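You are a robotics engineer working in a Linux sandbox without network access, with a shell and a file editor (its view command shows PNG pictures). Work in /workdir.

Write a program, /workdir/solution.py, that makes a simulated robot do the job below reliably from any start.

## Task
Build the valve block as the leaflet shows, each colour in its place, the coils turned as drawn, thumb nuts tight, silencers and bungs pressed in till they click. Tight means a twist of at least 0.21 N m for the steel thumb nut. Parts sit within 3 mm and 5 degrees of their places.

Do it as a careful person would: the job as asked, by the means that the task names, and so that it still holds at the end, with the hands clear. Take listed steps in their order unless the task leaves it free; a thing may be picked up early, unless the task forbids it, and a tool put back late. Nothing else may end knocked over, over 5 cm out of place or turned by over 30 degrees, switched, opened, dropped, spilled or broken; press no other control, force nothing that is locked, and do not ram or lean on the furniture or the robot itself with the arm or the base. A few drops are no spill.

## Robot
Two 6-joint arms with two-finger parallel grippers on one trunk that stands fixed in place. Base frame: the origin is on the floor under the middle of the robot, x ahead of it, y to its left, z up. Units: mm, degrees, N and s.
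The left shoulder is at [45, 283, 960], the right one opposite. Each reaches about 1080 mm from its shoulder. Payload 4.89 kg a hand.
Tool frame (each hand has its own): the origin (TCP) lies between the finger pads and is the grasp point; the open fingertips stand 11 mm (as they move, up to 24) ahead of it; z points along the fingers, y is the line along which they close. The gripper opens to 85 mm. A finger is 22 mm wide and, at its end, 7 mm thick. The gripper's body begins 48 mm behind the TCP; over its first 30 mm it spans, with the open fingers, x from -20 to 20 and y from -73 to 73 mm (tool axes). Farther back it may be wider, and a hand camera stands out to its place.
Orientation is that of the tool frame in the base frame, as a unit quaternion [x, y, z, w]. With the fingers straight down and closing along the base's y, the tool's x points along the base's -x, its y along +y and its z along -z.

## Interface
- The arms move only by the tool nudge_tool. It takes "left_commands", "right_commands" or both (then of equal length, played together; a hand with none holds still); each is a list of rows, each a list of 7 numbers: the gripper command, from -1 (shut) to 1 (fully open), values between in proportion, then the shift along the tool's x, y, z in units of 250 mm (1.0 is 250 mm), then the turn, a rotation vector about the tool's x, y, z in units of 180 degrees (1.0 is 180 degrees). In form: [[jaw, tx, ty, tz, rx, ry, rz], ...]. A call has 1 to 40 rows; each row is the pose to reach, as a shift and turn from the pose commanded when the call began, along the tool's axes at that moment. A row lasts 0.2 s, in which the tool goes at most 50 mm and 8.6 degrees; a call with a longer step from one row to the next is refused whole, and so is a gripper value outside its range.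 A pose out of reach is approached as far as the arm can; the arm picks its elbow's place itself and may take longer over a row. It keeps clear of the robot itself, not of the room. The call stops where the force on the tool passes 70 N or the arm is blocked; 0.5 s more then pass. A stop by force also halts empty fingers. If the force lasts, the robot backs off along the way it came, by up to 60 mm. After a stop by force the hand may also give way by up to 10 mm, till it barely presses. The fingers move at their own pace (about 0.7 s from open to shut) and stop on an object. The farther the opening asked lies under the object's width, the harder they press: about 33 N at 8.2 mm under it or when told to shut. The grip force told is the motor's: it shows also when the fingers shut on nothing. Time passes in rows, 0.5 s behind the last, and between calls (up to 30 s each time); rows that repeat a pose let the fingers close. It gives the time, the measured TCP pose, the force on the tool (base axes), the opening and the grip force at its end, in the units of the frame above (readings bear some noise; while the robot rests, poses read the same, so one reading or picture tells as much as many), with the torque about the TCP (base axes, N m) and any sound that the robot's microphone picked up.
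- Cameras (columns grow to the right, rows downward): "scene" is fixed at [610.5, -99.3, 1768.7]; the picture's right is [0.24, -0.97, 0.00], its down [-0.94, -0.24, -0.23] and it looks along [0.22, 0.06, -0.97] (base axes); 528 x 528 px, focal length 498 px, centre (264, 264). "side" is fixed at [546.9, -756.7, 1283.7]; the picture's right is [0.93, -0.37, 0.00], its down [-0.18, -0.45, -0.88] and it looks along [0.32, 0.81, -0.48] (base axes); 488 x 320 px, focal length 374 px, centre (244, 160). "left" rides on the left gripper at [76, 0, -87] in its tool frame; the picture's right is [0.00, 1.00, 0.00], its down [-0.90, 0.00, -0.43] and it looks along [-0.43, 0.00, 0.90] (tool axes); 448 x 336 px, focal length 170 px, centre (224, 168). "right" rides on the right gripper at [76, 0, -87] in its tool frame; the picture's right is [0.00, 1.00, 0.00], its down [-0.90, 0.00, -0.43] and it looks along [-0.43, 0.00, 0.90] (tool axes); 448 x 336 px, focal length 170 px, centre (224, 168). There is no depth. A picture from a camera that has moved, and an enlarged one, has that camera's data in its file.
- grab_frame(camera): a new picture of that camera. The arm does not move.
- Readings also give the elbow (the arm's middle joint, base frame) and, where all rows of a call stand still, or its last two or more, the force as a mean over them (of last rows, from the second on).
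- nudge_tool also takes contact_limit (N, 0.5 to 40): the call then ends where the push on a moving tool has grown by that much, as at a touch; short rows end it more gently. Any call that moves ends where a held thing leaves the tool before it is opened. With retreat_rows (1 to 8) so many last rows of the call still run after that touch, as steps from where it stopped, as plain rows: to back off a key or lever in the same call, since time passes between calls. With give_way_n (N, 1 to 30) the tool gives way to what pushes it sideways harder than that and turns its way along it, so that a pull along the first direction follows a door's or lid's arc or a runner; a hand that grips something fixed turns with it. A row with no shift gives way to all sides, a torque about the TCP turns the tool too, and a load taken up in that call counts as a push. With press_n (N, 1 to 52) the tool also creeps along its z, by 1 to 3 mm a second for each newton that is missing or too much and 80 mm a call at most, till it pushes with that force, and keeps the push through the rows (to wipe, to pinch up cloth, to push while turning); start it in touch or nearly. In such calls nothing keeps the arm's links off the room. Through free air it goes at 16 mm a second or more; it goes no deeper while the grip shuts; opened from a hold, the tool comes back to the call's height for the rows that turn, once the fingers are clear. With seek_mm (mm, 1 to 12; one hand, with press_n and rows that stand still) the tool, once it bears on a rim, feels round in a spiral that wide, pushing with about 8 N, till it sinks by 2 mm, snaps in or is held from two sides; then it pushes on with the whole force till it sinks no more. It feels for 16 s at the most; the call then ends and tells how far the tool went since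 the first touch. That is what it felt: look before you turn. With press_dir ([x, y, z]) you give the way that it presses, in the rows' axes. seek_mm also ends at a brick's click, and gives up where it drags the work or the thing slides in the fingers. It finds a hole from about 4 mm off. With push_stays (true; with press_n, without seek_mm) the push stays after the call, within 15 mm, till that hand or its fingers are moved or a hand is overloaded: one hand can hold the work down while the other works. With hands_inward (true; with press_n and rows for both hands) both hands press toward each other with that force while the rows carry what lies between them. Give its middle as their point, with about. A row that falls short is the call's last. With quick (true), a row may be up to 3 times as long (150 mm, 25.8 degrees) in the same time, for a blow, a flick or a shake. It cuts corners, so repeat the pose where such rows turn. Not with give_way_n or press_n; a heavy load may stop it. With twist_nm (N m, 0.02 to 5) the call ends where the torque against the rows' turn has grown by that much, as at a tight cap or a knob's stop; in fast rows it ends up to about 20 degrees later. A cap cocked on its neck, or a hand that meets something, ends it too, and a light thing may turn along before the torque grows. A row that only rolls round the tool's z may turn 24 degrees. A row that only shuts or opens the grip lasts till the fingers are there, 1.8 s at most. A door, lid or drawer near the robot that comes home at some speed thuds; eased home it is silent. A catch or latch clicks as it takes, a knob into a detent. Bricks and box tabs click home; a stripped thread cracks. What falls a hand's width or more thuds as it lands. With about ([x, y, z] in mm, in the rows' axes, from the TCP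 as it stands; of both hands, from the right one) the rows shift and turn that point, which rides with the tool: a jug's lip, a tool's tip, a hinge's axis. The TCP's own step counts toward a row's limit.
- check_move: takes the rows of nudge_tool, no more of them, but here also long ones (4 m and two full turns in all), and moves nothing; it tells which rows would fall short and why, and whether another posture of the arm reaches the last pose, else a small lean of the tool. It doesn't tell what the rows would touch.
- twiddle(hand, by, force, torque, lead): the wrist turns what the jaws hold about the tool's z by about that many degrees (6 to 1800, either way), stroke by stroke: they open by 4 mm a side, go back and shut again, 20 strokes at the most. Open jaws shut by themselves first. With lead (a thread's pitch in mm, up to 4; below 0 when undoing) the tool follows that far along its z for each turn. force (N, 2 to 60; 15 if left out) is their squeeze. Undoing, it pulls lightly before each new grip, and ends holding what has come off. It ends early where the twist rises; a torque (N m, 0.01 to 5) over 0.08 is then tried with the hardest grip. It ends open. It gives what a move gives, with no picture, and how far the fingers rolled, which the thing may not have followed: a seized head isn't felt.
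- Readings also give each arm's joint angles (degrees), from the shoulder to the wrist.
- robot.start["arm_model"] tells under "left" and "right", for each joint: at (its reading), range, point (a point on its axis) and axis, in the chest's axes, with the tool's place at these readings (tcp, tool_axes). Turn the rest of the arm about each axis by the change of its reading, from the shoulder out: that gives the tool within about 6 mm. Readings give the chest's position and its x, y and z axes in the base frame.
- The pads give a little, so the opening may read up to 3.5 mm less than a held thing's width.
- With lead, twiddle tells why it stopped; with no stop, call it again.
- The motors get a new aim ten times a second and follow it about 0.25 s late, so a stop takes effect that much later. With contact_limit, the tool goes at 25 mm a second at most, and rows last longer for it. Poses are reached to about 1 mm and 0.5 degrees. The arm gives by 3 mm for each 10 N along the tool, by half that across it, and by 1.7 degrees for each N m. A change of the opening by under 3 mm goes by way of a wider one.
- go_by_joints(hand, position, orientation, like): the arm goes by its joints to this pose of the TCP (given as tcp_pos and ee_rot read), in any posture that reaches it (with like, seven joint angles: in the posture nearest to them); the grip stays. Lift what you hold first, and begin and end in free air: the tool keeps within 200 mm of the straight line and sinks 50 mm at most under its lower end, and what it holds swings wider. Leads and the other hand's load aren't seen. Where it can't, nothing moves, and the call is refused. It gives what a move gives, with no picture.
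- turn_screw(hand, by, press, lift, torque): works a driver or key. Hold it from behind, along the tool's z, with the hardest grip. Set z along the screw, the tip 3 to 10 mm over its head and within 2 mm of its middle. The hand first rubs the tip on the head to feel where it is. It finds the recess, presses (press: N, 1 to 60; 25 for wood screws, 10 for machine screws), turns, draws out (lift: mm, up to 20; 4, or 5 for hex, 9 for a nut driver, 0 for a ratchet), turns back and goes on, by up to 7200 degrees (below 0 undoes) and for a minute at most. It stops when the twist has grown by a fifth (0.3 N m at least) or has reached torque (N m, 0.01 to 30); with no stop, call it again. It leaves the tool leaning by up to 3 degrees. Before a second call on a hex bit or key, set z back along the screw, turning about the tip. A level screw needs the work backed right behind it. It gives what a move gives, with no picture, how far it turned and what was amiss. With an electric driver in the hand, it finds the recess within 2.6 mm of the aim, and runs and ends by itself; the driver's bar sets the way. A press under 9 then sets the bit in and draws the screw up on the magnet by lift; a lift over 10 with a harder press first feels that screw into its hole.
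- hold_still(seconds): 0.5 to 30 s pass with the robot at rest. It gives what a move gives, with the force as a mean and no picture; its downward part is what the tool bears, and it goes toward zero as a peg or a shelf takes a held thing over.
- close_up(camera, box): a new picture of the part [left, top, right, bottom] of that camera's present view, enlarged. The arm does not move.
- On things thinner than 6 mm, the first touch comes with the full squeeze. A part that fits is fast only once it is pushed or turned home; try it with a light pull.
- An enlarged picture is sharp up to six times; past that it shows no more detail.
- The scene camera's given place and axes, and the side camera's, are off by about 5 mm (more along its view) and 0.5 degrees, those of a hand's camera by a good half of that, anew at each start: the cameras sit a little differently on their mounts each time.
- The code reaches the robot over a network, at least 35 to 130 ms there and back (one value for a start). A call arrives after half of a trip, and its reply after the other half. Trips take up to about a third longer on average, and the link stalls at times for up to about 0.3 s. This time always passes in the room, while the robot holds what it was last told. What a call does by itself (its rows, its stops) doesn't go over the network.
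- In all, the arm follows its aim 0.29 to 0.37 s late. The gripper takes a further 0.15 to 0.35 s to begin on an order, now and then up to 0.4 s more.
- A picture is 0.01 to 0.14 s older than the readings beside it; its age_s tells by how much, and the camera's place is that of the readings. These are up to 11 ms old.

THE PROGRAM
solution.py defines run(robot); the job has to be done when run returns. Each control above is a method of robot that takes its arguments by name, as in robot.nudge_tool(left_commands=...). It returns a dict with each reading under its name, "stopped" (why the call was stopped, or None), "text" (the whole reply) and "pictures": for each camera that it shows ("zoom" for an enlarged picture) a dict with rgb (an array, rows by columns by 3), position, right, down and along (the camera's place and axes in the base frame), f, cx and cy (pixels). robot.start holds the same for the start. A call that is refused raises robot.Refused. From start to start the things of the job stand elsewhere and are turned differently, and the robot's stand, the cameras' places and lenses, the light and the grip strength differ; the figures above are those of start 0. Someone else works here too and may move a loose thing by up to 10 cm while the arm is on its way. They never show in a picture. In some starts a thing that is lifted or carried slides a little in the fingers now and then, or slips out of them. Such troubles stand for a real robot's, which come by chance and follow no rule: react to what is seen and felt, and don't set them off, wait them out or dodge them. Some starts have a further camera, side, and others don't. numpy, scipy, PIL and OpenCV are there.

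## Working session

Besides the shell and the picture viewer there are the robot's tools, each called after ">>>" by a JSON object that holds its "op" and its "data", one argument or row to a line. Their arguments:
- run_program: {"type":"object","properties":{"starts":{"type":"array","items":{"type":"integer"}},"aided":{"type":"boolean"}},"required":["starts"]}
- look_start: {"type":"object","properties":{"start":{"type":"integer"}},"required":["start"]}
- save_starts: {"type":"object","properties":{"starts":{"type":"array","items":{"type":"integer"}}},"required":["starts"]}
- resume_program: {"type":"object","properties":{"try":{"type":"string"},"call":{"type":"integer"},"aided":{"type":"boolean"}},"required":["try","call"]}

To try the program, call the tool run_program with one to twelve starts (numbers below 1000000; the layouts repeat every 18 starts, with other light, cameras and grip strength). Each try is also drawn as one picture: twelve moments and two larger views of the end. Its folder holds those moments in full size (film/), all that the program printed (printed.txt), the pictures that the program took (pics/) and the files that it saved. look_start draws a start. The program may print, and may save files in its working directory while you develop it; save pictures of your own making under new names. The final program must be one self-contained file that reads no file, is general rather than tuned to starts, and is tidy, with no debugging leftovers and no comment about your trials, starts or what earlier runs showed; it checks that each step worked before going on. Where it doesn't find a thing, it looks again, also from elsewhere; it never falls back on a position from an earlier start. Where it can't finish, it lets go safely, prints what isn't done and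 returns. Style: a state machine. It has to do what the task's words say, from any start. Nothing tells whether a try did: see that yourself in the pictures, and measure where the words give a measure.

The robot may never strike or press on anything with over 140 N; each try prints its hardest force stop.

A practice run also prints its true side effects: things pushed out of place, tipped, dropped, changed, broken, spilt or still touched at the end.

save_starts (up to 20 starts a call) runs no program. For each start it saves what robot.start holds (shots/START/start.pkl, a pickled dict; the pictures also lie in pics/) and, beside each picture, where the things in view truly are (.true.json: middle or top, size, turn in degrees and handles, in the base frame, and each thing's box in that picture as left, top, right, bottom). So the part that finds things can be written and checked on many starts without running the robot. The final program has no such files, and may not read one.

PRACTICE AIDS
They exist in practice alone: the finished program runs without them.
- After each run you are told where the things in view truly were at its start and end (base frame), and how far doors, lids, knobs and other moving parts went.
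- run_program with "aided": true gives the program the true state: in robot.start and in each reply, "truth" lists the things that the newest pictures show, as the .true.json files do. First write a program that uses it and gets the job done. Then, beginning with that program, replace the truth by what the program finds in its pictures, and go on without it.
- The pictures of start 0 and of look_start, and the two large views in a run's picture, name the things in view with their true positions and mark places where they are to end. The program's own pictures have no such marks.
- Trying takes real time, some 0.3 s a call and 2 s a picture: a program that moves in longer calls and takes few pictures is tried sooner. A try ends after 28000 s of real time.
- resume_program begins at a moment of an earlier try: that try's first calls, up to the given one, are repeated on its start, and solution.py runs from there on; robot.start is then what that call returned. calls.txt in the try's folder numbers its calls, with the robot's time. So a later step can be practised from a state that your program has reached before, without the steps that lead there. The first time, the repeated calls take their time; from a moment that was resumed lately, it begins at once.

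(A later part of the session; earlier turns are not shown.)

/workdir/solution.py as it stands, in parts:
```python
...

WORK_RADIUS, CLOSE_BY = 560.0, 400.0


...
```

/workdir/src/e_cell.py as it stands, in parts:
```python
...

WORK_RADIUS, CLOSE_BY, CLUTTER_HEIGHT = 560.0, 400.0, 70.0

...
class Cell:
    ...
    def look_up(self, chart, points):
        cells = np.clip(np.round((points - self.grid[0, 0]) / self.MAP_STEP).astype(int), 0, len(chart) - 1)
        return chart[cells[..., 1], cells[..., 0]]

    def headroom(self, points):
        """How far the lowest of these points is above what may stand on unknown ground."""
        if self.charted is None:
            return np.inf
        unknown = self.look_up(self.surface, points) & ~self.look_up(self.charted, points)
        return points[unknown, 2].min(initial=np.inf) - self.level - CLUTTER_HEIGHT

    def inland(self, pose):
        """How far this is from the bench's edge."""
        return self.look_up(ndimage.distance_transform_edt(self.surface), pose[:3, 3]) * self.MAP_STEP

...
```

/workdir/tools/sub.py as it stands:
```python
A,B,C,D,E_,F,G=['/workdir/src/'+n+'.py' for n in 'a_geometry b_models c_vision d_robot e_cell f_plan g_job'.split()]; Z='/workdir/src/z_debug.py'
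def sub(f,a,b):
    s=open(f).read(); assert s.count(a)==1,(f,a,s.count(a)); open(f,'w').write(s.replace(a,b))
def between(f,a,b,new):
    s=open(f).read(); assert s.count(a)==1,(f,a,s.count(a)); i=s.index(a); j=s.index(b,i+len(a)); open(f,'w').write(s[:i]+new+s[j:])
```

```bash
cd /workdir && cat src/g_job.py
```

```text
# ----------------------------------------------------------------------------
# The job, as a state machine
# ----------------------------------------------------------------------------

TOUCH_N = 4.5
SEATED_MM = 2.2
NUT_NM_PER_N = 0.011      # the twist that the pads surely pass to a nut, for each newton of grip
SETBACKS_PER_PART = 7


class State(Enum):
    FIND_BLOCK = auto()
    CALIBRATE = auto()
    MAP_BENCH = auto()
    SURVEY = auto()
    SEARCH = auto()
    FOLLOW_TRACE = auto()
    CHOOSE = auto()
    READ_LABEL = auto()
    APPROACH = auto()
    GRASP = auto()
    CARRY = auto()
    PUT_DOWN = auto()
    INSERT = auto()
    PRESS_HOME = auto()
    CLICK_IN = auto()
    PUSH_IN = auto()
    TIGHTEN = auto()
    BACK_OFF = auto()
    CHECK_SEAT = auto()
    INSPECT = auto()
    RECOVER = auto()
    WITHDRAW = auto()
    DONE = auto()


class Hunt:
    """How far the search for a missing part has got."""

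    def __init__(self, places):
        self.places, self.looks_left = places, 25
        self.traces, self.noted = [], []

    def note(self, traces):
        for trace in traces:
            if len(self.traces) < 3 and len(self.noted) < 10 and all(apart(trace, other) > 15 for other in self.noted):
                self.traces.append(trace)
                self.noted.append(trace)


class Job:
    """Each state is the method of the same name, which returns the next state or raises a Setback."""

    def __init__(self, robot):
        self.robot = robot
        self.arms = [Arm(robot, 'left'), Arm(robot, 'right')]
        self.cameras = [Camera(robot, name) for name in ('scene', 'side') if name in robot.start['pictures']]
        self.cell = self.hunt = None
        self.transfer = Transfer()
        self.held = None          # the pose of the part in the hand, in the tool frame
        self.setbacks = self.approaches = self.misses = 0

    def run(self):
        state = State.FIND_BLOCK
        while state is not State.DONE:
            state = self.advance(state)
        undone = BUILD_ORDER[len(self.cell.fitted) if self.cell else 0:]
        print('Not fitted: ' + ', '.join(kind.name for kind, _ in undone) if undone else 'The valve block is built.')

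    def advance(self, state):
        try:
            return getattr(self, state.name.lower())()
        except Exception as setback:
            print(f'{state.name}: {setback}')
            self.setbacks += 1
            if state is State.WITHDRAW:
                return State.DONE
            return State.RECOVER if self.setbacks < SETBACKS_PER_PART else State.WITHDRAW

    # -- What the states share ------------------------------------------------

    @property
    def arm(self):
        return self.transfer.arm

    @property
    def part(self):
        return self.transfer.part

    @property
    def complete(self):
        return len(self.cell.fitted) == len(BUILD_ORDER)

    @property
    def due(self):
        """The kind of part that comes next, and its seat."""
        kind, seat = BUILD_ORDER[len(self.cell.fitted)]
        return kind, self.cell.block @ seat

    @property
    def goal(self):
        """Where the part is to go, as the arm that holds it has measured the block."""
        return self.arm.block @ inverse(self.cell.block) @ self.transfer.goal

    @property
    def height(self):
        """Of the held part over its goal."""
        return (self.arm.pose @ self.held)[2, 3] - self.goal[2, 3]

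    @property
    def pads(self):
        """A level frame between the pads that hold the part, with y along the line in which they close."""
        tool = self.arm.pose
        place = tool @ inverse(self.transfer.tool) @ self.transfer.grasp.frame
        return shift(*place[:3, 3]) @ turn(z=yaw_of(tool @ turn(z=90)) - 90)

    def body(self, arm):
        """Points on all that rides with the tool, with room for a load to swing."""
        points = [hand_skin(round(min(arm.width, FULL_OPENING)))]
        if arm is self.arm and self.held is not None:
            points += [apply(turn(y=swing) @ self.held, self.part.kind.corners) for swing in (-7, 7)]
        return np.vstack(points)

    def travel(self, arm, goal):
        """Takes the tool to a safe height over this pose."""
        planner, body = Planner(self.cell, self.arms), self.body(arm)
        way = planner.route(arm, *(arm.within_reach(planner.raised(end, body)) for end in (arm.aim, goal)), body)
        if arm is self.arm and self.held is not None:
            way = planner.lowered(arm, way, body)
        rise = way[0][2, 3] - arm.aim[2, 3]
        if rise > 1:
            arm.lift(rise)
        arm.follow(steps_between(arm.aim, way[1], ROW_MM) + way[2:])
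        arm.settle(way[-1])

    def park(self, but=None):
        for arm in self.arms:
            if arm is not but and not arm.at_home:
                self.travel(arm, arm.home)

    def look_from(self, arm, tool, point, span):
        self.park(but=arm)
        self.travel(arm, tool)
        return arm.camera.close_up(point, span)

    def look_at(self, point, span, but=None, facing=(0, 0, 0)):
        """A hand camera's picture of this point from a side where nothing hides it; None if there is none."""
        planner, options = Planner(self.cell, self.arms), []
        round_it = level_grid(point, 14, 14).reshape(-1, 3)
        for arm in self.arms:
            for cost, tool in planner.views(arm, point, 280):
                eye = (tool @ HandCamera.MOUNT)[:3, 3]
                cost += 8 * np.mean(cover(self.cell.things(but), eye, round_it - eye) < 1) - 10 * unit(eye - point) @ facing
                options.append((cost + arm.at_home + angle_between(arm.aim, tool) / 90, arm, tool))
        if not options:
            return None
        _, arm, tool = min(options, key=lambda option: option[0])
        return self.look_from(arm, tool, point, span)

    def let_go(self):
        self.arm.grip(max(self.arm.width, self.transfer.grasp.width) + FINGER_PLAY)
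        self.part.pose, self.part.measured, self.part.perched, self.held = self.goal, False, False, None
        self.cell.loose.append(self.part)

    def check_grip(self):
        if self.arm.width < self.part.kind.least_width:
            raise Setback(f'the {self.part.kind.name} is not in the fingers')

    def picture_of_load(self):
        kind = self.part.kind
        return self.arm.camera.close_up(apply(self.arm.pose @ self.held, kind.centre), 1.6 * kind.radius + 30)

    def measure_held(self):
        """Looks how the part sits in the fingers now; tells whether it was made out."""
        self.check_grip()
        pose = locate_in_hand(self.picture_of_load(), self.part.kind, self.arm.pose @ self.held, self.pads)
        if pose is not None:
            self.held = inverse(self.arm.pose) @ pose
        return pose is not None

    def hover(self, gap):
        """Brings the held part to this height straight over its goal."""
        tool = shift(z=gap) @ self.goal @ inverse(self.held)
        if angle_between(self.arm.aim, tool) > 4:
            planner = Planner(self.cell, self.arms)
            if self.arm.strain(tool) == np.inf or planner.clearance(self.arm, tool, hand_skin(round(self.arm.width))) < 2:
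                raise Setback(f'the {self.part.kind.name} has turned too far in the fingers')
            self.travel(self.arm, tool)
        self.arm.land(self.arm.within_reach(tool))

    # -- Looking round --------------------------------------------------------

    def find_block(self):
        for arm in self.arms:
            arm.follow(steps_between(arm.aim, arm.home, ROW_MM) + [arm.home] * 2)
        for camera in self.cameras + [arm.camera for arm in self.arms]:
            block = locate_block(camera, np.array([700, 0, BENCH_HEIGHT]), 800)
            if block is not None:
                self.cell = Cell(block)
                self.cell.leaflet = find_leaflet(camera.overview(), block)
                return State.CALIBRATE
        raise Setback('the block is not in view')

    def calibrate(self):
        """Each hand looks at the block from several sides, to learn its place and how the camera sits."""
        centre = apply(self.cell.block, BLOCK[0].centre)
        for arm in self.arms:
            points = [centre + self.cell.block[:3, 0] * along for along in (-70, 70, 70, -70)]
            chosen = Planner(self.cell, self.arms).varied_views(arm, points, 240 + 20 * self.setbacks)
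            arm.opening = FULL_OPENING
            pictures = [self.look_from(arm, tool, centre, 310) for tool in chosen]
            arm.camera.correction, arm.block = fit_hand_camera(pictures, self.cell.block)
            arm.camera.tint = np.median([colour_cast(picture.rgb) for picture in pictures], axis=0)
            self.cell.block = arm.block
        return State.MAP_BENCH

    def map_bench(self):
        self.park()
        cell = self.cell
        for camera in self.cameras:
            camera.align_to(cell.block)
        camera = self.cameras[0]
        picture = camera.overview()
        cell.leaflet = find_leaflet(picture, cell.block)
        cell.rack = locate_rack(camera, picture, cell.block, cell.things())
        cell.find_bar(picture, cell.block[:3, 3], 600)
        cell.map_bench(picture)
        return State.SURVEY

    def survey(self):
        """Looks for the parts with the fixed cameras."""
        self.park()
        cell, reach = self.cell, 180
        for camera, examine in zip(self.cameras, (cell.observe, cell.seek)):
            for point in cell.lookouts(reach):
                if any(map(cell.lacks, KINDS)):
                    examine(camera.close_up(point, 2 * reach + 70), point, reach)
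        return State.CHOOSE if self.complete or not cell.lacks(self.due[0]) else State.SEARCH

    def search(self):
        """Takes one more look for the part that is due with a hand's camera, where it has not been sought yet."""
        cell, kind, reach = self.cell, self.due[0], 140
        if not cell.lacks(kind):
            return State.CHOOSE
        hunt = self.hunt = self.hunt or Hunt(cell.hiding_places())
        if hunt.traces:
            return State.FOLLOW_TRACE
        if not (len(hunt.places) and hunt.looks_left):
            if cell.at_hand(kind):
                return State.CHOOSE
            self.hunt, self.setbacks = None, self.setbacks + 3
            raise Setback(f'no {kind.name} is to be seen')
        places, hunt.looks_left = hunt.places, hunt.looks_left - 1
        picture = self.look_at(places[0], 2.2 * reach)
        away = np.linalg.norm(places - places[0], axis=1)
        searched = away < 40
        if picture:
            cell.observe(picture, places[0], reach)
            hunt.note(cell.traces(picture, places[0], reach, kind))
            round_them = (places[:, None] + level_grid(np.zeros(3), 5, 5).reshape(-1, 3)).reshape(-1, 3)
            in_view = picture.holds(picture.project(round_them), 30) & (picture.cover(cell.things(), round_them - picture.eye) > 1)
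            searched |= (away < reach - 15) & in_view.reshape(len(places), -1).all(axis=1)
        hunt.places = places[~searched]
        return State.SEARCH

    def follow_trace(self):
        """Looks from two sides at a patch of the missing part's colour."""
        trace, kind = self.hunt.traces.pop(0), self.due[0]
        point, span = trace[:3, 3], 2 * kind.radius + 70
        first = self.look_at(point, span, facing=(0, 0, 0.3))
        if first:
            second = self.look_at(point, span, facing=unit(point - first.eye) / 2)
            self.cell.observe(second, point, 30)
            if self.cell.lacks(kind):
                self.cell.find_perched([first, second], trace, kind)
        return State.SEARCH

    # -- Fetching a part ------------------------------------------------------

    def choose(self):
        if self.complete:
            return State.INSPECT
        kind, seat = self.due
        if not self.cell.at_hand(kind):
            return State.SURVEY
        self.transfer = choose_transfer(self.cell, self.arms, kind, seat)
        return State.APPROACH

    def approach(self):
        """Goes over the part, looks where it is now, and plans again for that."""
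        self.approaches += 1
        if self.approaches > 4 * SETBACKS_PER_PART:
            raise Setback(f'the hand does not get at the {self.part.kind.name}')
        arm, part, cell = self.arm, self.part, self.cell
        tool = self.transfer.source @ self.transfer.tool
        if not is_above(arm.aim, tool):
            self.park(but=arm)
            self.travel(arm, tool)
        arm.opening = self.transfer.grasp.width + FINGER_PLAY
        lowest = apply(tool, self.transfer.grasp.skin)[:, 2].min() - cell.level
        arm.land(arm.within_reach(shift(z=max(50, 80 - lowest)) @ tool))
        span, first_look = 2 * part.kind.radius + 110, not part.measured
        picture = arm.camera.close_up(part.centre, span)
        if first_look and not picture.shows(part.kind.shape[0], part.pose, cell.things(but=part)):
            picture = self.look_at(part.centre, span, but=part) or picture
        part.measured = True
        cell.observe(picture, part.centre, 90)
        if not part.seen and cell.lacks(part.kind):
            cell.observe(arm.camera.close_up(part.centre, 380), part.centre, 150)
        if not part.seen:
            cell.decoys.append(part.centre)
            return State.SURVEY if cell.lacks(part.kind) and not part.perched else State.SEARCH
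        part.lost_at = None
        if first_look and part.tumbled and not part.perched and part.kind is COIL and part.pose[2, 1] < 0.5:
            return State.READ_LABEL
        planned = self.transfer.source
        source = min(alike(part.kind, part.pose), key=lambda pose: angle_between(pose, planned))
        if not first_look and apart(source, planned) < 4 and angle_between(source, planned) < 9:
            self.transfer.source = source
            return State.GRASP
        transfer = Planner(cell, self.arms, part).next_transfer(self.transfer.seat)
        if not transfer.arm:
            return State.CHOOSE
        self.transfer = transfer
        return State.GRASP if is_above(transfer.arm.aim, transfer.source @ transfer.tool) else State.APPROACH

    def read_label(self):
        """Only its label tells a coil's top from its bottom."""
        part = self.part
        picture = self.look_at(part.centre, 80, but=part, facing=-part.pose[:3, 1])
        if picture:
            self.cell.observe(picture, part.centre, 15)
            evidence = label_evidence(picture, part.pose)
            part.tumbled = abs(evidence) < 0.1
            if evidence <= -0.1 or part.tumbled and tilt_of(part.pose) > 135:
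                part.pose = part.pose @ COIL_TURNED_OVER
        return State.CHOOSE

    def grasp(self):
        arm, part, transfer = self.arm, self.part, self.transfer
        tool = transfer.source @ transfer.tool
        arm.opening = transfer.grasp.width + FINGER_PLAY
        arm.land(arm.within_reach(shift(z=arm.aim[2, 3] - tool[2, 3] - 5) @ tool))
        to_touch = 1.5 * (apply(tool, transfer.grasp.skin)[:, 2].min() < self.cell.level + 1.2)
        if arm.feel(shift(z=-to_touch) @ tool, TOUCH_N) > 2 + to_touch:
            raise Setback(f'the hand touched something on its way down to the {part.kind.name}')
        arm.grip(0)
        self.check_grip()
        if transfer.grasp.exact and not -4.5 < arm.width - transfer.grasp.width < 3:
            raise Setback(f'what the fingers hold is {arm.width:.0f} mm wide, not {transfer.grasp.width}')
        self.held = inverse(shift(z=arm.pose[2, 3] - tool[2, 3]) @ tool) @ transfer.source
        picture = self.picture_of_load()
        pose = locate_gripped(picture, part.kind, arm.pose @ self.held, self.cell.things(but=part))
        if pose is None and part.tumbled:
            pose = locate_in_hand(picture, part.kind, arm.pose @ self.held, self.pads)
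        if pose is not None and tilt_of(inverse(pose) @ transfer.source) > 90:
            part.pose, self.held = pose, None
            arm.grip(transfer.grasp.width + FINGER_PLAY)
            arm.lift(50)
            return State.CHOOSE
        if pose is not None:
            self.held = inverse(arm.pose) @ pose
        elif self.setbacks < 2 and not part.perched:
            self.held = None
            raise Setback(f'the {part.kind.name} is not seen between the fingers')
        if not transfer.seats:
            transfer.goal = transfer.goal @ transfer.tool @ self.held
        self.cell.loose.remove(part)
        self.misses, self.hunt = 0, None
        return State.CARRY

    def carry(self):
        self.travel(self.arm, self.goal @ inverse(self.held))
        self.measure_held()
        self.arm.heard_click = False
        return State.INSERT if self.transfer.seats else State.PUT_DOWN

    def put_down(self):
        arm = self.arm
        self.hover(25)
        arm.feel(shift(z=-30) @ arm.aim, TOUCH_N)
        if self.part.kind.clicks and tilt_of(self.goal) < 45 and self.height > 4:
            arm.press(8, seek_mm=5)
        self.check_grip()
        self.let_go()
        arm.lift(50)
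        return State.CHOOSE

    # -- Fitting it -----------------------------------------------------------

    def insert(self):
        """Lines the part up by the hand's camera and lowers it onto its mate; after a miss it feels for the way in."""
        arm, kind = self.arm, self.part.kind
        for _ in range(3):
            self.hover(kind.entry + 6)
            self.measure_held()
            if misfit(kind, arm.pose @ self.held, self.goal) < 1:
                break
        arm.feel(shift(z=-self.height - 2) @ arm.aim, TOUCH_N)
        if self.misses and self.height > 2:
            arm.press(8, seek_mm=2 + self.misses)
        elif self.height > kind.entry - 3:
            arm.press(4)
        self.check_grip()
        if self.height > kind.entry - 3:
            return State.BACK_OFF
        return State.TIGHTEN if kind is NUT else State.CLICK_IN if kind.clicks else State.PRESS_HOME

    def press_home(self):
        for force in (self.part.kind.push, 1.5 * self.part.kind.push):
            self.arm.press(force)
            if self.height > SEATED_MM:
                self.measure_held()
            if self.height < SEATED_MM:
                self.let_go()
                return State.CHECK_SEAT
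        return State.BACK_OFF

    def click_in(self):
        """Presses a pin in while it is held, unless the grip is too slanted for that."""
        if tilt_of(self.arm.aim) > 155:
            self.arm.press(self.part.kind.push)
        self.let_go()
        return State.CHECK_SEAT if self.arm.heard_click else State.PUSH_IN

    def push_in(self):
        """Presses a pin that stands in its port in with the shut fingertips."""
        kind = self.part.kind
        self.arm.lift(45)
        self.transfer.arm, tool = Planner(self.cell, self.arms, self.part).push_from_above()
        arm, tool = self.arm, self.goal @ tool
        self.park(but=arm)
        arm.opening, arm.heard_click = 0, False
        self.travel(arm, tool)
        arm.land(shift(z=kind.entry + 6) @ tool)
        if not 1 < arm.feel(shift(z=-4) @ tool, TOUCH_N) < kind.entry + 2:
            raise Setback(f'the {kind.name} is not felt in its port')
        arm.press(1.3 * kind.push)
        if not arm.heard_click and abs(arm.pose[2, 3] - tool[2, 3]) > SEATED_MM:
            raise Setback(f'the {kind.name} does not click')
        arm.opening = FULL_OPENING / 2
        return State.CHECK_SEAT

    def tighten(self):
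        """Runs the nut down; takes it off again if it binds before the end of its thread, or never does."""
        arm = self.arm
        arm.press(NUT.push)
        top, turned, tight = arm.pose[2, 3], 0.0, False
        torque = float(np.clip(NUT_NM_PER_N * arm.squeeze, 1.12 * TIGHT_NM, 1.45 * TIGHT_NM))
        for _ in range(7):
            degrees, tight = arm.screw(1800, torque)
            turned += degrees / 360
            height = top - THREAD_PITCH * min(turned, THREAD_TURNS - 1)
            arm.follow([shift(*self.goal[:2, 3], height) @ turn(z=yaw_of(arm.pose @ FINGERS_DOWN)) @ FINGERS_DOWN] * 2)
            if tight:
                break
            if turned > THREAD_TURNS + 0.5:
                torque = max(0.87 * torque, 1.04 * TIGHT_NM)
        if tight and turned > THREAD_TURNS - 1.5:
            self.let_go()
            return State.CHECK_SEAT
        for _ in range(6):
            if arm.opening:
                arm.unscrew()
        arm.grip(0)
        self.transfer.goal = self.transfer.goal @ turn(z=yaw_of(inverse(self.goal) @ arm.pose @ self.held))
        return State.BACK_OFF

    def back_off(self):
        self.misses += 1
        self.arm.lift(max(8, self.part.kind.entry + 8 - self.height))
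        self.measure_held()
        if self.misses > 3:
            raise Setback(f'the {self.part.kind.name} does not go home')
        return State.INSERT

    def check_seat(self):
        arm, part, cell = self.arm, self.part, self.cell
        arm.lift(45)
        arm.follow([arm.aim])
        offset, share = cell.offset_of(part, arm.camera.close_up(part.centre, 2 * part.kind.radius + 30))
        if share < 0.4 or offset > 3:
            offset, share = cell.offset_of(part, self.look_at(part.centre, 2 * part.kind.radius + 80, but=part))
        if share < 0.4 or offset > 3:
            raise Setback(f'the {part.kind.name} is not seen in its seat')
        cell.loose.remove(part)
        cell.fitted.append(part)
        self.transfer = Transfer()
        self.setbacks = self.approaches = 0
        print(f'Fitted: {part.kind.name}')
        return State.CHOOSE

    def inspect(self):
        """With the hands clear, looks whether all is still in its place."""
        self.park()
        picture = self.cameras[0].close_up(apply(self.cell.block, BLOCK[0].centre), 300)
        for part in self.cell.fitted:
            offset, share = self.cell.offset_of(part, picture)
            if share > 0.6 and offset > 4:
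                print(f'A {part.kind.name} looks {offset:.0f} mm out of its place.')
        return State.DONE

    # -- When it went wrong, and at the end -----------------------------------

    def recover(self):
        if self.cell is None or self.cell.surface is None:
            return State.FIND_BLOCK
        arm, part = self.arm, self.part
        if self.held is not None:
            arm.wait()
            if arm.width >= part.kind.least_width:
                self.transfer.goal, self.transfer.seats = self.transfer.source, False
                return State.CARRY
            over_goal = apart(arm.pose @ self.held, self.goal) < 4
            part.pose = self.goal if over_goal else lying(part.kind, UPRIGHT, 0, arm.pose[:3, 3], self.cell.level)
            part.tumbled, part.perched, part.measured = True, False, False
            self.cell.loose.append(part)
            self.held = None
        if part in self.cell.loose:
            part.seen = False
            arm.grip(max(arm.width, self.transfer.grasp.width + FINGER_PLAY))
        return State.SURVEY

    def withdraw(self):
        if self.held is not None and self.recover() is State.CARRY:
            with suppress(Setback, self.robot.Refused):
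                self.carry()
                self.put_down()
        if self.held is not None:
            self.arm.feel(shift(z=-TRAVEL_HEIGHT) @ self.arm.aim, TOUCH_N)
            self.let_go()
        if self.cell:
            self.park()
        return State.DONE


def run(robot):
    Job(robot).run()
```

```bash
cd /workdir && cat tools/t5.py && cat tools/sub.py && cat tools/build.py && cat exp/full.py && ls runs | tail -12
```

```text
# offline: chains of transfers for tumbled parts.  t5.py run steps N
exec(open('/workdir/tools/common.py').read())
run=sys.argv[1]; steps=[int(x) for x in sys.argv[2].split(',')]; N=int(sys.argv[3])
blobs={}
for s,c,b in stream(run,'states.pkl'):
    if s=='CHOOSE': blobs.setdefault(len(_restore(b,None).cell.fitted),b)
rng=np.random.default_rng(1)
for st in steps:
    res=[];T=[]
    for i in range(N):
        j=_restore(blobs[st],None); kind,seat=j.due; cell=j.cell
        parts=cell.at_hand(kind); part=parts[0]
        for p in parts[1:]: cell.loose.remove(p)
        ob=Obstacles(cell.things(but=part)); skin=np.vstack([np.linspace(s.edge_from,s.edge_to,8).reshape(-1,3) for s in kind.shape])
        while 1:
            xy=rng.uniform((-300,-200),(300,190)); a=rng.integers(len(kind.attitudes)); yaw=rng.uniform(0,360)
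            pose=lying(kind,kind.attitudes[a],yaw+yaw_of(cell.block),apply(cell.block,(*xy,0)),cell.level)
            c=ob.clearance(apply(pose,skin),99)
            if c>0 and (i%2 or c<8): break
        part.pose=pose; chain=[]; t0=time.process_time(); ok=False
        for _ in range(5):
            try: t=choose_transfer(cell,j.arms,kind,seat)
            except Setback: break
            chain.append('%s%s w%d o%d %.0f/%.0f c%.0f'%('' if t.part is part else t.part.kind.name+' ',t.arm.name[0],t.grasp.width,t.grasp.aside,180-tilt_of(t.source@t.tool),180-tilt_of(t.goal@t.tool),t.cost))
            t.part.pose=t.goal
            if t.seats: ok=True; break
        T.append(time.process_time()-t0); res.append(len(chain) if ok else 'X')
        if not ok or i==1: print('  ',kind.name,'ok' if ok else 'FAIL',xy.round(),'att',a,'yaw %.0f gap %.0f'%(yaw,c),chain)
    print(run,kind.name,''.join(map(str,res)),'time mean %.1f max %.1f'%(np.mean(T),max(T)),flush=True)
A,B,C,D,E_,F,G=['/workdir/src/'+n+'.py' for n in 'a_geometry b_models c_vision d_robot e_cell f_plan g_job'.split()]; Z='/workdir/src/z_debug.py'
def sub(f,a,b):
    s=open(f).read(); assert s.count(a)==1,(f,a,s.count(a)); open(f,'w').write(s.replace(a,b))
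def between(f,a,b,new):
    s=open(f).read(); assert s.count(a)==1,(f,a,s.count(a)); i=s.index(a); j=s.index(b,i+len(a)); open(f,'w').write(s[:i]+new+s[j:])
"""build.py final | dev [hookfile] | resume RUN CALL [hookfile]"""
import sys,glob,pickle,base64
s=''.join(open(f).read() for f in sorted(glob.glob('/workdir/src/[a-g]_*.py')))
a=sys.argv[1:]
if a[0]!='final': s+=open('/workdir/src/z_debug.py').read()
if a[0]=='resume':
    f=open(glob.glob(f'/workdir/runs/{a[1]}*/states.pkl')[0],'rb'); hit=None
    try:
        while 1:
            r=pickle.load(f)
            if r[1]==int(a[2]) and not hit: hit=r
    except EOFError: pass
    print(hit[:2]); s+='_RESUME = (%r, %r, %d)\n'%(hit[0],base64.b64encode(hit[2]),hit[1]); a=a[2:]
if a[1:]: s+=open(a[1]).read()
open('/workdir/solution.py','w').write(s); compile(s,'s','exec'); print(len(s.splitlines()),'lines')
def _hook(job, state):
    if job.setbacks >= 5 or time.time() - _D['t0'] > 3300: return State.DONE
021_start107
021_start115
021_start116
021_start118
022_start109
022_start112
022_start114
022_start117
022_start121
022_start124
022_start134
022_start136
```

```bash
cd /workdir && nproc && cp -r src /tmp/src_023a && cat > /tmp/e.py <<'EOF'
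exec(open('/workdir/tools/sub.py').read())
between(E_,"    def headroom(self, points):","    def inland(",'''    def headroom(self, points):
        """How far the lowest of these points is above what may lie on the bench, or stand where it is not charted."""
        if self.charted is None:
            return np.inf
        unknown = self.look_up(self.surface, points) & ~self.look_up(self.charted, points)
        return (points[:, 2] - np.where(unknown, CLUTTER_HEIGHT, LITTER_HEIGHT)).min() - self.level

''')
sub(E_,"WORK_RADIUS, CLOSE_BY, CLUTTER_HEIGHT = 560.0, 400.0, 70.0","WORK_RADIUS, CLOSE_BY = 560.0, 400.0\nCLUTTER_HEIGHT, LITTER_HEIGHT = 70.0, 18.0")
EOF
(timeout 550 python tools/t5.py 022_start136 0,4,9,11 12 > /tmp/o1.txt 2>&1 &) ; (timeout 550 python tools/t5.py 022_start109 0,4,9,11 12 > /tmp/o2.txt 2>&1 &) ; sleep 8; python /tmp/e.py; (timeout 550 python tools/t5.py 022_start136 0,4,9,11 12 > /tmp/n1.txt 2>&1 &) ; timeout 550 python tools/t5.py 022_start109 0,4,9,11 12 > /tmp/n2.txt 2>&1; sleep 10; tail -n 30 /tmp/o1.txt /tmp/n1.txt /tmp/o2.txt /tmp/n2.txt | cut -c1-200
```

```text
2
==> /tmp/o1.txt <==
   red valve ok [-204.  178.] att 2 yaw 42 gap 1 ['r w50 o0 38/52 c9', 'l w50 o0 0/0 c2']
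022_start136 red valve 123222232313 time mean 5.2 max 9.7
   coil ok [-255.  176.] att 2 yaw 279 gap 14 ['r w42 o0 0/0 c5', 'l w42 o-8 37/52 c19', 'r w42 o0 0/0 c2']
022_start136 coil 232232232231 time mean 5.2 max 8.4

==> /tmp/n1.txt <==
   red valve ok [-204.  178.] att 2 yaw 42 gap 1 ['r w50 o0 38/52 c9', 'l w50 o0 0/0 c2']
022_start136 red valve 123222232313 time mean 5.4 max 10.0
   coil ok [-255.  176.] att 2 yaw 279 gap 14 ['r w42 o0 0/0 c5', 'l w42 o-8 37/52 c19', 'r w42 o0 0/0 c2']
022_start136 coil 232232232231 time mean 5.0 max 8.6

==> /tmp/o2.txt <==
   red valve ok [ 250. -185.] att 3 yaw 165 gap 6 ['r w10 o0 33/60 c17', 'l w50 o0 0/0 c2']
022_start109 red valve 322123232221 time mean 2.0 max 3.6
   coil ok [-286. -174.] att 4 yaw 347 gap 99 ['l w26 o-8 37/52 c14', 'l w42 o0 0/0 c2']
022_start109 coil 222322213322 time mean 4.0 max 20.5
   thumb nut ok [-169.   34.] att 0 yaw 160 gap 19 ['l w28 o0 0/0 c2']
   thumb nut FAIL [-20.  66.] att 1 yaw 84 gap 28 []
022_start109 thumb nut 112232413X32 time mean 2.5 max 11.5
   silencer ok [-175.  -10.] att 0 yaw 174 gap 22 ['r w16 o0 16/16 c22', 'r w14 o0 44/53 c17']
022_start109 silencer 121221122221 time mean 4.9 max 13.4

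==> /tmp/n2.txt <==
   red valve ok [ 250. -185.] att 3 yaw 165 gap 6 ['r w10 o0 33/60 c17', 'l w50 o0 0/0 c2']
022_start109 red valve 322123232221 time mean 2.1 max 4.2
   coil ok [-286. -174.] att 4 yaw 347 gap 99 ['l w26 o-8 37/52 c14', 'l w42 o0 0/0 c2']
022_start109 coil 222322213322 time mean 4.0 max 20.0
   thumb nut ok [-169.   34.] att 0 yaw 160 gap 19 ['l w28 o0 0/0 c2']
   thumb nut FAIL [-20.  66.] att 1 yaw 84 gap 28 []
022_start109 thumb nut 112232413X32 time mean 2.4 max 10.3
   silencer ok [-175.  -10.] att 0 yaw 174 gap 22 ['r w16 o0 16/16 c22', 'r w14 o0 44/53 c17']
022_start109 silencer 121221122221 time mean 5.0 max 13.6
```

```bash
cd /workdir && cat src/a_geometry.py src/b_models.py
```

```text
import itertools
from contextlib import suppress
from dataclasses import dataclass
from enum import Enum, auto
from functools import cached_property, lru_cache

import cv2
import numpy as np
from scipy import ndimage
from scipy.spatial.transform import Rotation


class Setback(Exception):
    """A step did not work."""


# ----------------------------------------------------------------------------
# Poses (4 x 4 matrices; mm and degrees)
# ----------------------------------------------------------------------------


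def shift(x=0.0, y=0.0, z=0.0):
    pose = np.eye(4)
    pose[:3, 3] = x, y, z
    return pose


def turn(x=0.0, y=0.0, z=0.0):
    pose = np.eye(4)
    pose[:3, :3] = cv2.Rodrigues(np.radians(np.array([x, y, z], float)))[0]
    return pose


def twist(six):
    return shift(*six[:3]) @ turn(*six[3:])


def inverse(pose):
    result = np.eye(4)
    result[:3, :3] = pose[:3, :3].T
    result[:3, 3] = -pose[:3, :3].T @ pose[:3, 3]
    return result


def apply(pose, points):
    return np.asarray(points, float) @ pose[:3, :3].T + pose[:3, 3]


def rotation_vector(pose):
    return Rotation.from_matrix(pose[:3, :3]).as_rotvec(degrees=True)


def angle_between(a, b):
    return float(np.linalg.norm(rotation_vector(inverse(a) @ b)))


def yaw_of(pose):
    return float(np.degrees(np.arctan2(pose[1, 0], pose[0, 0])))


def tilt_of(pose):
    return float(np.degrees(np.arccos(np.clip(pose[2, 2], -1, 1))))


def wrap(angle, period=360.0):
    return (angle + period / 2) % period - period / 2


def unit(vectors):
    return vectors / np.maximum(np.linalg.norm(vectors, axis=-1, keepdims=True), 1e-12)


def apart(a, b):
    """Level distance between two poses."""
    return float(np.linalg.norm(a[:2, 3] - b[:2, 3]))


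# ----------------------------------------------------------------------------
# Shapes: every thing is a list of convex solids
# ----------------------------------------------------------------------------


class Solid:
    """The convex hull of two matching, counter-clockwise polygons.

    `rims` weighs the lower rim, the sides and the upper rim as edges to look for.
    """

    def __init__(self, lower, upper, colour=None, rims=(1.0, 1.0, 1.0)):
        lower, upper = np.asarray(lower, float), np.asarray(upper, float)
        count = len(lower)
        this = np.arange(count)
        after, before = np.roll(this, -1), np.roll(this, 1)
        self.colour = colour
        self.corners = np.vstack([lower, upper])
        self.centre = self.corners.mean(0)
        self.radius = np.linalg.norm(self.corners - self.centre, axis=1).max()
        cap = unit(np.cross(lower[1] - lower[0], lower[2] - lower[1]))
        self.normals = np.vstack([unit(np.cross(lower[after] - lower, upper - lower)), -cap, cap])
        self.offsets = np.sum(self.normals * np.vstack([lower, lower[0], upper[0]]), axis=1)
        self.edge_from = np.vstack([lower, lower, upper])
        self.edge_to = np.vstack([lower[after], upper, upper[after]])
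        self.edge_faces = np.column_stack([
            np.tile(this, 3), np.concatenate([np.full(count, count), before, np.full(count, count + 1)])])
        self.edge_sharp = np.sum(np.prod(self.normals[self.edge_faces], axis=1), axis=1) < 0.8
        self.edge_weight = np.repeat(rims, count)

    def distance(self, points):
        """A lower bound of each point's distance; negative inside."""
        return (points @ self.normals.T - self.offsets).max(axis=-1)

    def hit(self, eye, rays):
        """The multiple of each ray at which it enters the solid; inf if it misses."""
        slope = rays @ self.normals.T
        slope[np.abs(slope) < 1e-9] = 1e-9
        reach = (self.offsets - self.normals @ eye) / slope
        enter = np.where(slope < 0, reach, 0.0).max(axis=1)
        leave = np.where(slope > 0, reach, np.inf).min(axis=1)
        return np.where(enter < leave, enter, np.inf)

    def outline(self, eye, spacing):
        """Points, tangents and weights of the edges that face the eye."""
        facing = (self.normals @ eye > self.offsets)[self.edge_faces].sum(axis=1)
        shown = np.flatnonzero(((facing == 1) | (facing == 2) & self.edge_sharp) & (self.edge_weight > 0))
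        spans = self.edge_to[shown] - self.edge_from[shown]
        counts = np.maximum(1, np.linalg.norm(spans, axis=1) // spacing).astype(int)
        edge = np.repeat(np.arange(len(shown)), counts)
        share = (np.arange(len(edge)) - (np.cumsum(counts) - counts)[edge] + 0.5) / counts[edge]
        points = self.edge_from[shown][edge] + spans[edge] * share[:, None]
        return points, unit(spans)[edge], self.edge_weight[shown][edge]


def box(xs, ys, zs, colour=None, rims=(1.0, 1.0, 1.0)):
    ring = [(xs[0], ys[0]), (xs[1], ys[0]), (xs[1], ys[1]), (xs[0], ys[1])]
    return Solid(*([(x, y, z) for x, y in ring] for z in zs), colour, rims)


def rod(x, y, zs, radius, colour=None, rims=(1.0, 1.0, 1.0), top_radius=None, sides=20):
    angles = np.arange(sides) * 2 * np.pi / sides
    ring = np.column_stack([np.cos(angles), np.sin(angles), np.zeros(sides)]) / np.cos(np.pi / sides)
    return Solid(ring * radius + (x, y, zs[0]), ring * (top_radius or radius) + (x, y, zs[1]), colour, rims)


def hole(x, y, z, radius, colour=None, facing=1):
    """A bore's mouth, drawn as a thin disc on a face that looks up (1) or down (-1)."""
    return rod(x, y, sorted((z, z + 0.02 * facing)), radius, colour, (facing < 0, 0, facing > 0))


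def cast(shape, eye, rays):
    """For each ray: where it first meets the shape, and which solid that is (-1: none)."""
    depth, index = np.full(len(rays), np.inf), np.full(len(rays), -1)
    heading = unit(rays)
    for number, solid in enumerate(shape):
        toward = solid.centre - eye
        near = np.flatnonzero(toward @ toward - (heading @ toward) ** 2 < solid.radius ** 2)
        if len(near):
            reach = solid.hit(eye, rays[near])
            first = reach < depth[near]
            depth[near[first]], index[near[first]] = reach[first], number
    return depth, index


def cover(things, eye, rays):
    """For each ray, where it first meets one of the (shape, pose)."""
    depth = np.full(len(rays), np.inf)
    for shape, pose in things:
        depth = np.minimum(depth, cast(shape, apply(inverse(pose), eye), rays @ pose[:3, :3])[0])
    return depth


def corners_of(shape):
    return np.vstack([solid.corners for solid in shape])


class Obstacles:
    def __init__(self, things, level=-np.inf):
        self.level = level
        self.solids = [(solid, inverse(pose)) for shape, pose in things for solid in shape]
        corners = [apply(pose, solid.corners) for shape, pose in things for solid in shape]
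        self.lows = np.reshape([points.min(axis=0) for points in corners], (-1, 3))
        self.highs = np.reshape([points.max(axis=0) for points in corners], (-1, 3))

    def clearance(self, points, enough):
        """The least distance of the points from anything, up to `enough`."""
        columns = points.T.copy()
        lowest, highest = columns.min(axis=1), columns.max(axis=1)
        least = min(enough, lowest[2] - self.level)
        lows, highs = self.lows - least, self.highs + least
        for number in np.flatnonzero(((lows < highest) & (highs > lowest)).all(axis=1)):
            near = points[((columns > lows[number, :, None]) & (columns < highs[number, :, None])).all(axis=0)]
            if len(near):
                solid, to_solid = self.solids[number]
                least = min(least, solid.distance(apply(to_solid, near)).min())
        return least


# ----------------------------------------------------------------------------
# The product. Block frame: origin on the bench between the two posts, x from
# the leaflet's left to its right, y from the ports towards the posts, z up.
# ----------------------------------------------------------------------------

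BENCH_HEIGHT = 740.0
PLATE_TOP, VALVE_TOP, POST_TOP, BAR_TOP, STUD_TOP = 30.0, 60.0, 86.0, 94.0, 107.0
STATIONS = (-69.0, -23.0, 23.0, 69.0)
POSTS = (-106.0, 106.0)
PORTS, PORT_ROW = (-78.0, -26.0, 26.0, 78.0), -60.0
RACK_SLOTS, RACK_TOP = (-69.0, -23.0, 23.0, 69.0), 16.0
PIN_LENGTH = 12.0
CRADLE_TOP = 14.0
THREAD_PITCH, THREAD_TURNS = 1.25, 6
TIGHT_NM = 0.21

FOOT = (0.4, 1.0, 1.0)
STANDING = (0.0, 1.0, 1.0)
DOMED = (0.0, 1.0, 0.3)
UNSEEN = (0.0, 0.0, 0.0)

BLOCK = ([box((-124, 124), (-78, 24), (0, PLATE_TOP - 0.3), 'grey', (0.3, 0.3, 1)),
          box((-146, 146), (-23, 2), (0, 6), None, UNSEEN)]
         + [rod(x, y, (PLATE_TOP, 38), radius, 'brass', DOMED)
            for x in STATIONS for y, radius in ((-20, 4.4), (6, 3.4))]
         + [hole(x, PORT_ROW, PLATE_TOP - 0.3, 4.8) for x in PORTS]
         + [rod(x, 0, (PLATE_TOP, POST_TOP), 8.9, None, STANDING) for x in POSTS]
         + [rod(x, 0, (POST_TOP, STUD_TOP), 3.9, None, STANDING) for x in POSTS])
RACK = [box((-85, 85), (-16, 16), (0, RACK_TOP), 'grey', FOOT), box((-108, 108), (-12, 12), (0, 4), 'grey', (0, 0, 0.4))]
CRADLE = [box((-58, 58), (-21, 21), (0, 4))] + [box((x - 5, x + 5), (-21, 21), (0, 19)) for x in (-46, 46)]
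LEAFLET = [Solid(*([(x, 0, 0), (x, 193, 0), (x, 150, 265)] for x in (-211, 211)), 'grey')]
WALL = [box((-1500, 1500), (0, 300), (-BENCH_HEIGHT, 1200))]

UPRIGHT = np.eye(4)
BOX_ATTITUDES = (UPRIGHT, turn(y=90), turn(y=-90), turn(x=90), turn(x=-90))


@dataclass
class Grip:
    """A way to hold a part. The fingers close along the part's y, turned by `yaw` and `lean`."""
    width: float
    point: tuple
    yaw: float = 0.0
    lean: float = 0.0
    cost: float = 0.0
    exact: bool = True       # firm and true enough to fit the part, not just to move it


def rough_grips(outline, height, diagonals=()):
    """Grips from all sides on a cross-section with these corners.

    The part squares itself to the pads, but may be squeezed out of a grip that leans or spans a diagonal.
    """
    rim = np.linspace(outline, np.roll(outline, 1, axis=0), 20).reshape(-1, 2)
    grips = []
    for yaw, lean in itertools.product(range(0, 360, 15), (0, -15, 15)):
        across = rim @ turn(z=yaw)[:2, :2]
        reach = across[np.abs(across[:, 0]) < 13, 1]
        point = apply(turn(z=yaw), (0, (reach.min() + reach.max()) / 2, height))
        cost = 3 + 6 * bool(lean) + 8 * (abs(wrap(yaw, 180)) in diagonals)
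        grips.append(Grip(round(np.ptp(reach)), point, yaw, lean, cost, False))
    return grips


def askew_grips(shape, height, cost):
    """Grips on a part that lies on its side, askew or lengthwise between the pads."""
    grips = []
    for lean in (-45, -30, -15, 15, 30, 45, 75, 90, 105):
        across = turn(x=lean)[:3, 1]
        reach = (corners_of(shape) - (0, 0, height)) @ across
        point = across * (reach.min() + reach.max()) / 2 + (0, 0, height)
        grips.append(Grip(round(np.ptp(reach)), point, 0, lean, cost + abs(wrap(lean, 90)) / 5, False))
    return [grip for grip in grips if grip.width < 75]


@dataclass(eq=False)
class Kind:
    """A sort of part, in a frame at the foot of its axis, turned as it sits on the block."""
    name: str
    shape: list
    colour: str
    grips: list
    attitudes: tuple         # how it can lie on the bench
    entry: float             # height over its seat at which it first meets its mate
    push: float              # force that seats it
    symmetry: float = 360.0  # the turn about z that leaves it alike; 0 for a round part
    easy_tilt: float = 18.0  # the hand's tilt up to which it is easy to fit
    clicks: bool = False

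    def __post_init__(self):
        self.corners = corners_of(self.shape)
        self.centre = self.shape[0].centre
        self.radius = np.linalg.norm(self.corners - self.centre, axis=1).max()
        self.key = 'dark' if self.shape[0].colour == 'dark' else self.colour
        self.least_width = min(grip.width for grip in self.grips) / 2


def valve_kind(colour):
    shape = [box((-14, 14), (-32, 18), (0, 30), colour, FOOT), rod(0, 0, (30, 67), 5, None, DOMED),
             rod(0, -24, (30, 32.5), 3.3, 'brass'), box((-10, 10), (-32.05, -32), (9, 22), None, UNSEEN)]
    grips = ([Grip(50, (0, -7, 19), yaw) for yaw in (0, 180)] + [Grip(28, (0, -7, 19), yaw, exact=False) for yaw in (90, 270)]
             + rough_grips(shape[1].corners[:, :2], 54) + askew_grips(shape, 20, 9))
    return Kind(colour + ' valve', shape, colour, grips, BOX_ATTITUDES, entry=8, push=16)


def pin_kind(name, colour, grips, attitudes, shape):
    return Kind(name, shape, colour, grips + askew_grips(shape, 17, 3), attitudes, PIN_LENGTH, push=20, symmetry=0, clicks=True)


VALVES = {colour: valve_kind(colour) for colour in ('red', 'blue', 'green')}
COIL_BORE = [hole(0, 0, 25.9, 6.1, 'dark'), hole(0, 0, 0.1, 6.1, 'dark', -1)]
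COIL_ROLLED, COIL_TURNED_OVER = (shift(z=13) @ turn(y=angle) @ shift(z=-13) for angle in (90, 180))
COIL_SHAPE = [box((-12.8, 12.8), (-14.8, 14.8), (0.1, 25.9), 'dark', FOOT), box((-8.5, 8.5), (14.8, 26.5), (4.5, 21.5), 'pale'),
              *COIL_BORE, box((-10, 10), (-14.85, -14.8), (7, 19), None, UNSEEN)]
COIL = Kind('coil', COIL_SHAPE, 'grey',
            [Grip(42, (0, 6, 13), yaw) for yaw in (0, 180)] + [Grip(26, (0, 0, 17), yaw, exact=False) for yaw in (90, 270)]
            + rough_grips([(-13, -15), (13, -15), (13, 15), (9, 15), (9, 27), (-9, 27), (-9, 15), (-13, 15)], 15, (30, 45))
            + askew_grips(COIL_SHAPE, 13, 7),
            (*BOX_ATTITUDES, turn(y=180)), entry=38, push=5)
BAR_SHAPE = ([box((-121, 121), (-12, 12), (0, 8), 'yellow', FOOT)]
             + [hole(x, 0, 8, 5.9) for x in STATIONS] + [hole(x, 0, 8, 4.8) for x in POSTS])
BAR = Kind('clamp bar', BAR_SHAPE, 'yellow',
           [Grip(24, (x, 0, 3.2), cost=abs(x) / 12) for x in range(-88, 89, 8)]
           + [Grip(round(np.ptp(BAR_SHAPE[0].corners @ turn(x=lean)[:3, 1])), (x, 0, 4), 0, lean, 4 + abs(x) / 12, False)
              for x in range(-72, 73, 24) for lean in range(15, 180, 15)],
           (UPRIGHT, turn(x=90), turn(x=-90)), entry=21, push=8, symmetry=180, easy_tilt=25)
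BAR_FALLS_FLAT = tuple(turn(x=roll) for roll in (0, 30, -30, 60, -60))
NUT = Kind('thumb nut',
           [rod(0, 0, (4.6, 14.2), 13.8, 'steel', (0.3, 0.6, 0.1)), rod(0, 0, (0.2, 4), 8.8, 'steel', (0.6, 0.3, 0)),
            hole(0, 0, 14.9, 13.3, 'steel'), hole(0, 0, 14.95, 5.1), hole(0, 0, 4, 13.3, 'steel', -1), hole(0, 0, 0.1, 5.1, None, -1)],
           'grey', [Grip(28, (0, 0, 9.5), lean=lean, cost=abs(lean) / 4, exact=not lean) for lean in (0, -10, 10)],
           (UPRIGHT, turn(x=90), turn(x=180)), entry=13, push=4, symmetry=0, easy_tilt=1)
NUT_TURNED_OVER = shift(z=15) @ turn(x=180)
SILENCER = pin_kind('silencer', 'bronze', [Grip(16, (0, 0, 18.5)), Grip(14, (0, 0, 27), cost=4)], (turn(x=97),),
                    [rod(0, 0, (20.7, 40.2), 6.8, 'bronze', STANDING, 5.3), rod(0, 0, (12.3, 20.6), 7.8, 'brass', FOOT),
                     rod(0, 0, (0.8, 12.3), 3.7, 'brass', (0.3, 1, 0))])
BUNG = pin_kind('bung', 'orange', [Grip(14, (0, 0, 21)), Grip(14, (0, 0, 27), cost=4), Grip(14, (0, 0, 14), cost=4, exact=False)],
                (turn(x=90), turn(x=180)),
                [rod(0, 0, (12.4, 27.3), 6.8, 'orange', FOOT), rod(0, 0, (0.7, 12.4), 3.8, 'orange', (0.3, 1, 0))])
KINDS = (*VALVES.values(), BAR, COIL, NUT, SILENCER, BUNG)

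BUILD_ORDER = ([(VALVES[colour], shift(x, 0, PLATE_TOP)) for colour, x in zip(('red', 'blue', 'blue', 'green'), STATIONS)]
               + [(COIL, shift(x, 0, VALVE_TOP)) for x in STATIONS]
               + [(BAR, shift(0, 0, POST_TOP))]
               + [(NUT, shift(x, 0, BAR_TOP)) for x in POSTS]
               + [(kind, shift(PORTS[port], PORT_ROW, PLATE_TOP - PIN_LENGTH))
                  for kind, port in ((SILENCER, 0), (SILENCER, 3), (BUNG, 1), (BUNG, 2))])

# ----------------------------------------------------------------------------
# The gripper, in its tool frame
# ----------------------------------------------------------------------------

FULL_OPENING = 85.0


def fingertip(width):
    """How far the fingertips stand ahead of the TCP at this opening."""
    return float(np.sqrt(57.15 ** 2 - (width / 2 - 4.9) ** 2)) - 32.6


def gripper_boxes(width):
    tip, half = fingertip(width), width / 2
    finger = [((-11, 11), (half, half + 7), (tip - 38, tip)),
              ((-8, 8), (half + 7, half + 13.5), (tip - 42, tip - 5)),
              ((-19.5, 19.5), (half + 1, half + 15), (tip - 72, tip - 38)),
              ((-14, 14), (half + 15, half + 33), (tip - 62, tip - 42))]
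    mirrored = [(xs, (-ys[1], -ys[0]), zs) for xs, ys, zs in finger]
    return finger + mirrored + [((-20, 20), (-73, 73), (-95, -48))]


HAND_BOXES = [((36, 102), (-14, 14), (-122, -79)), ((-56, -32), (-14, 14), (-122, -79)), ((-34, 34), (-34, 34), (-180, -90))]


def gripper_shape(width):
    return [box(*((low - 0.8, high + 0.8) for low, high in spans)) for spans in gripper_boxes(width)]


def box_skin(spans, spacing):
    """Points spread over a box's faces."""
    axes = [np.linspace(low, high, int((high - low) // spacing) + 2) for low, high in spans]
    grid = np.stack(np.meshgrid(*axes, indexing='ij'), axis=-1)
    outer = np.ones(grid.shape[:3], bool)
    outer[1:-1, 1:-1, 1:-1] = False
    return grid[outer]
```

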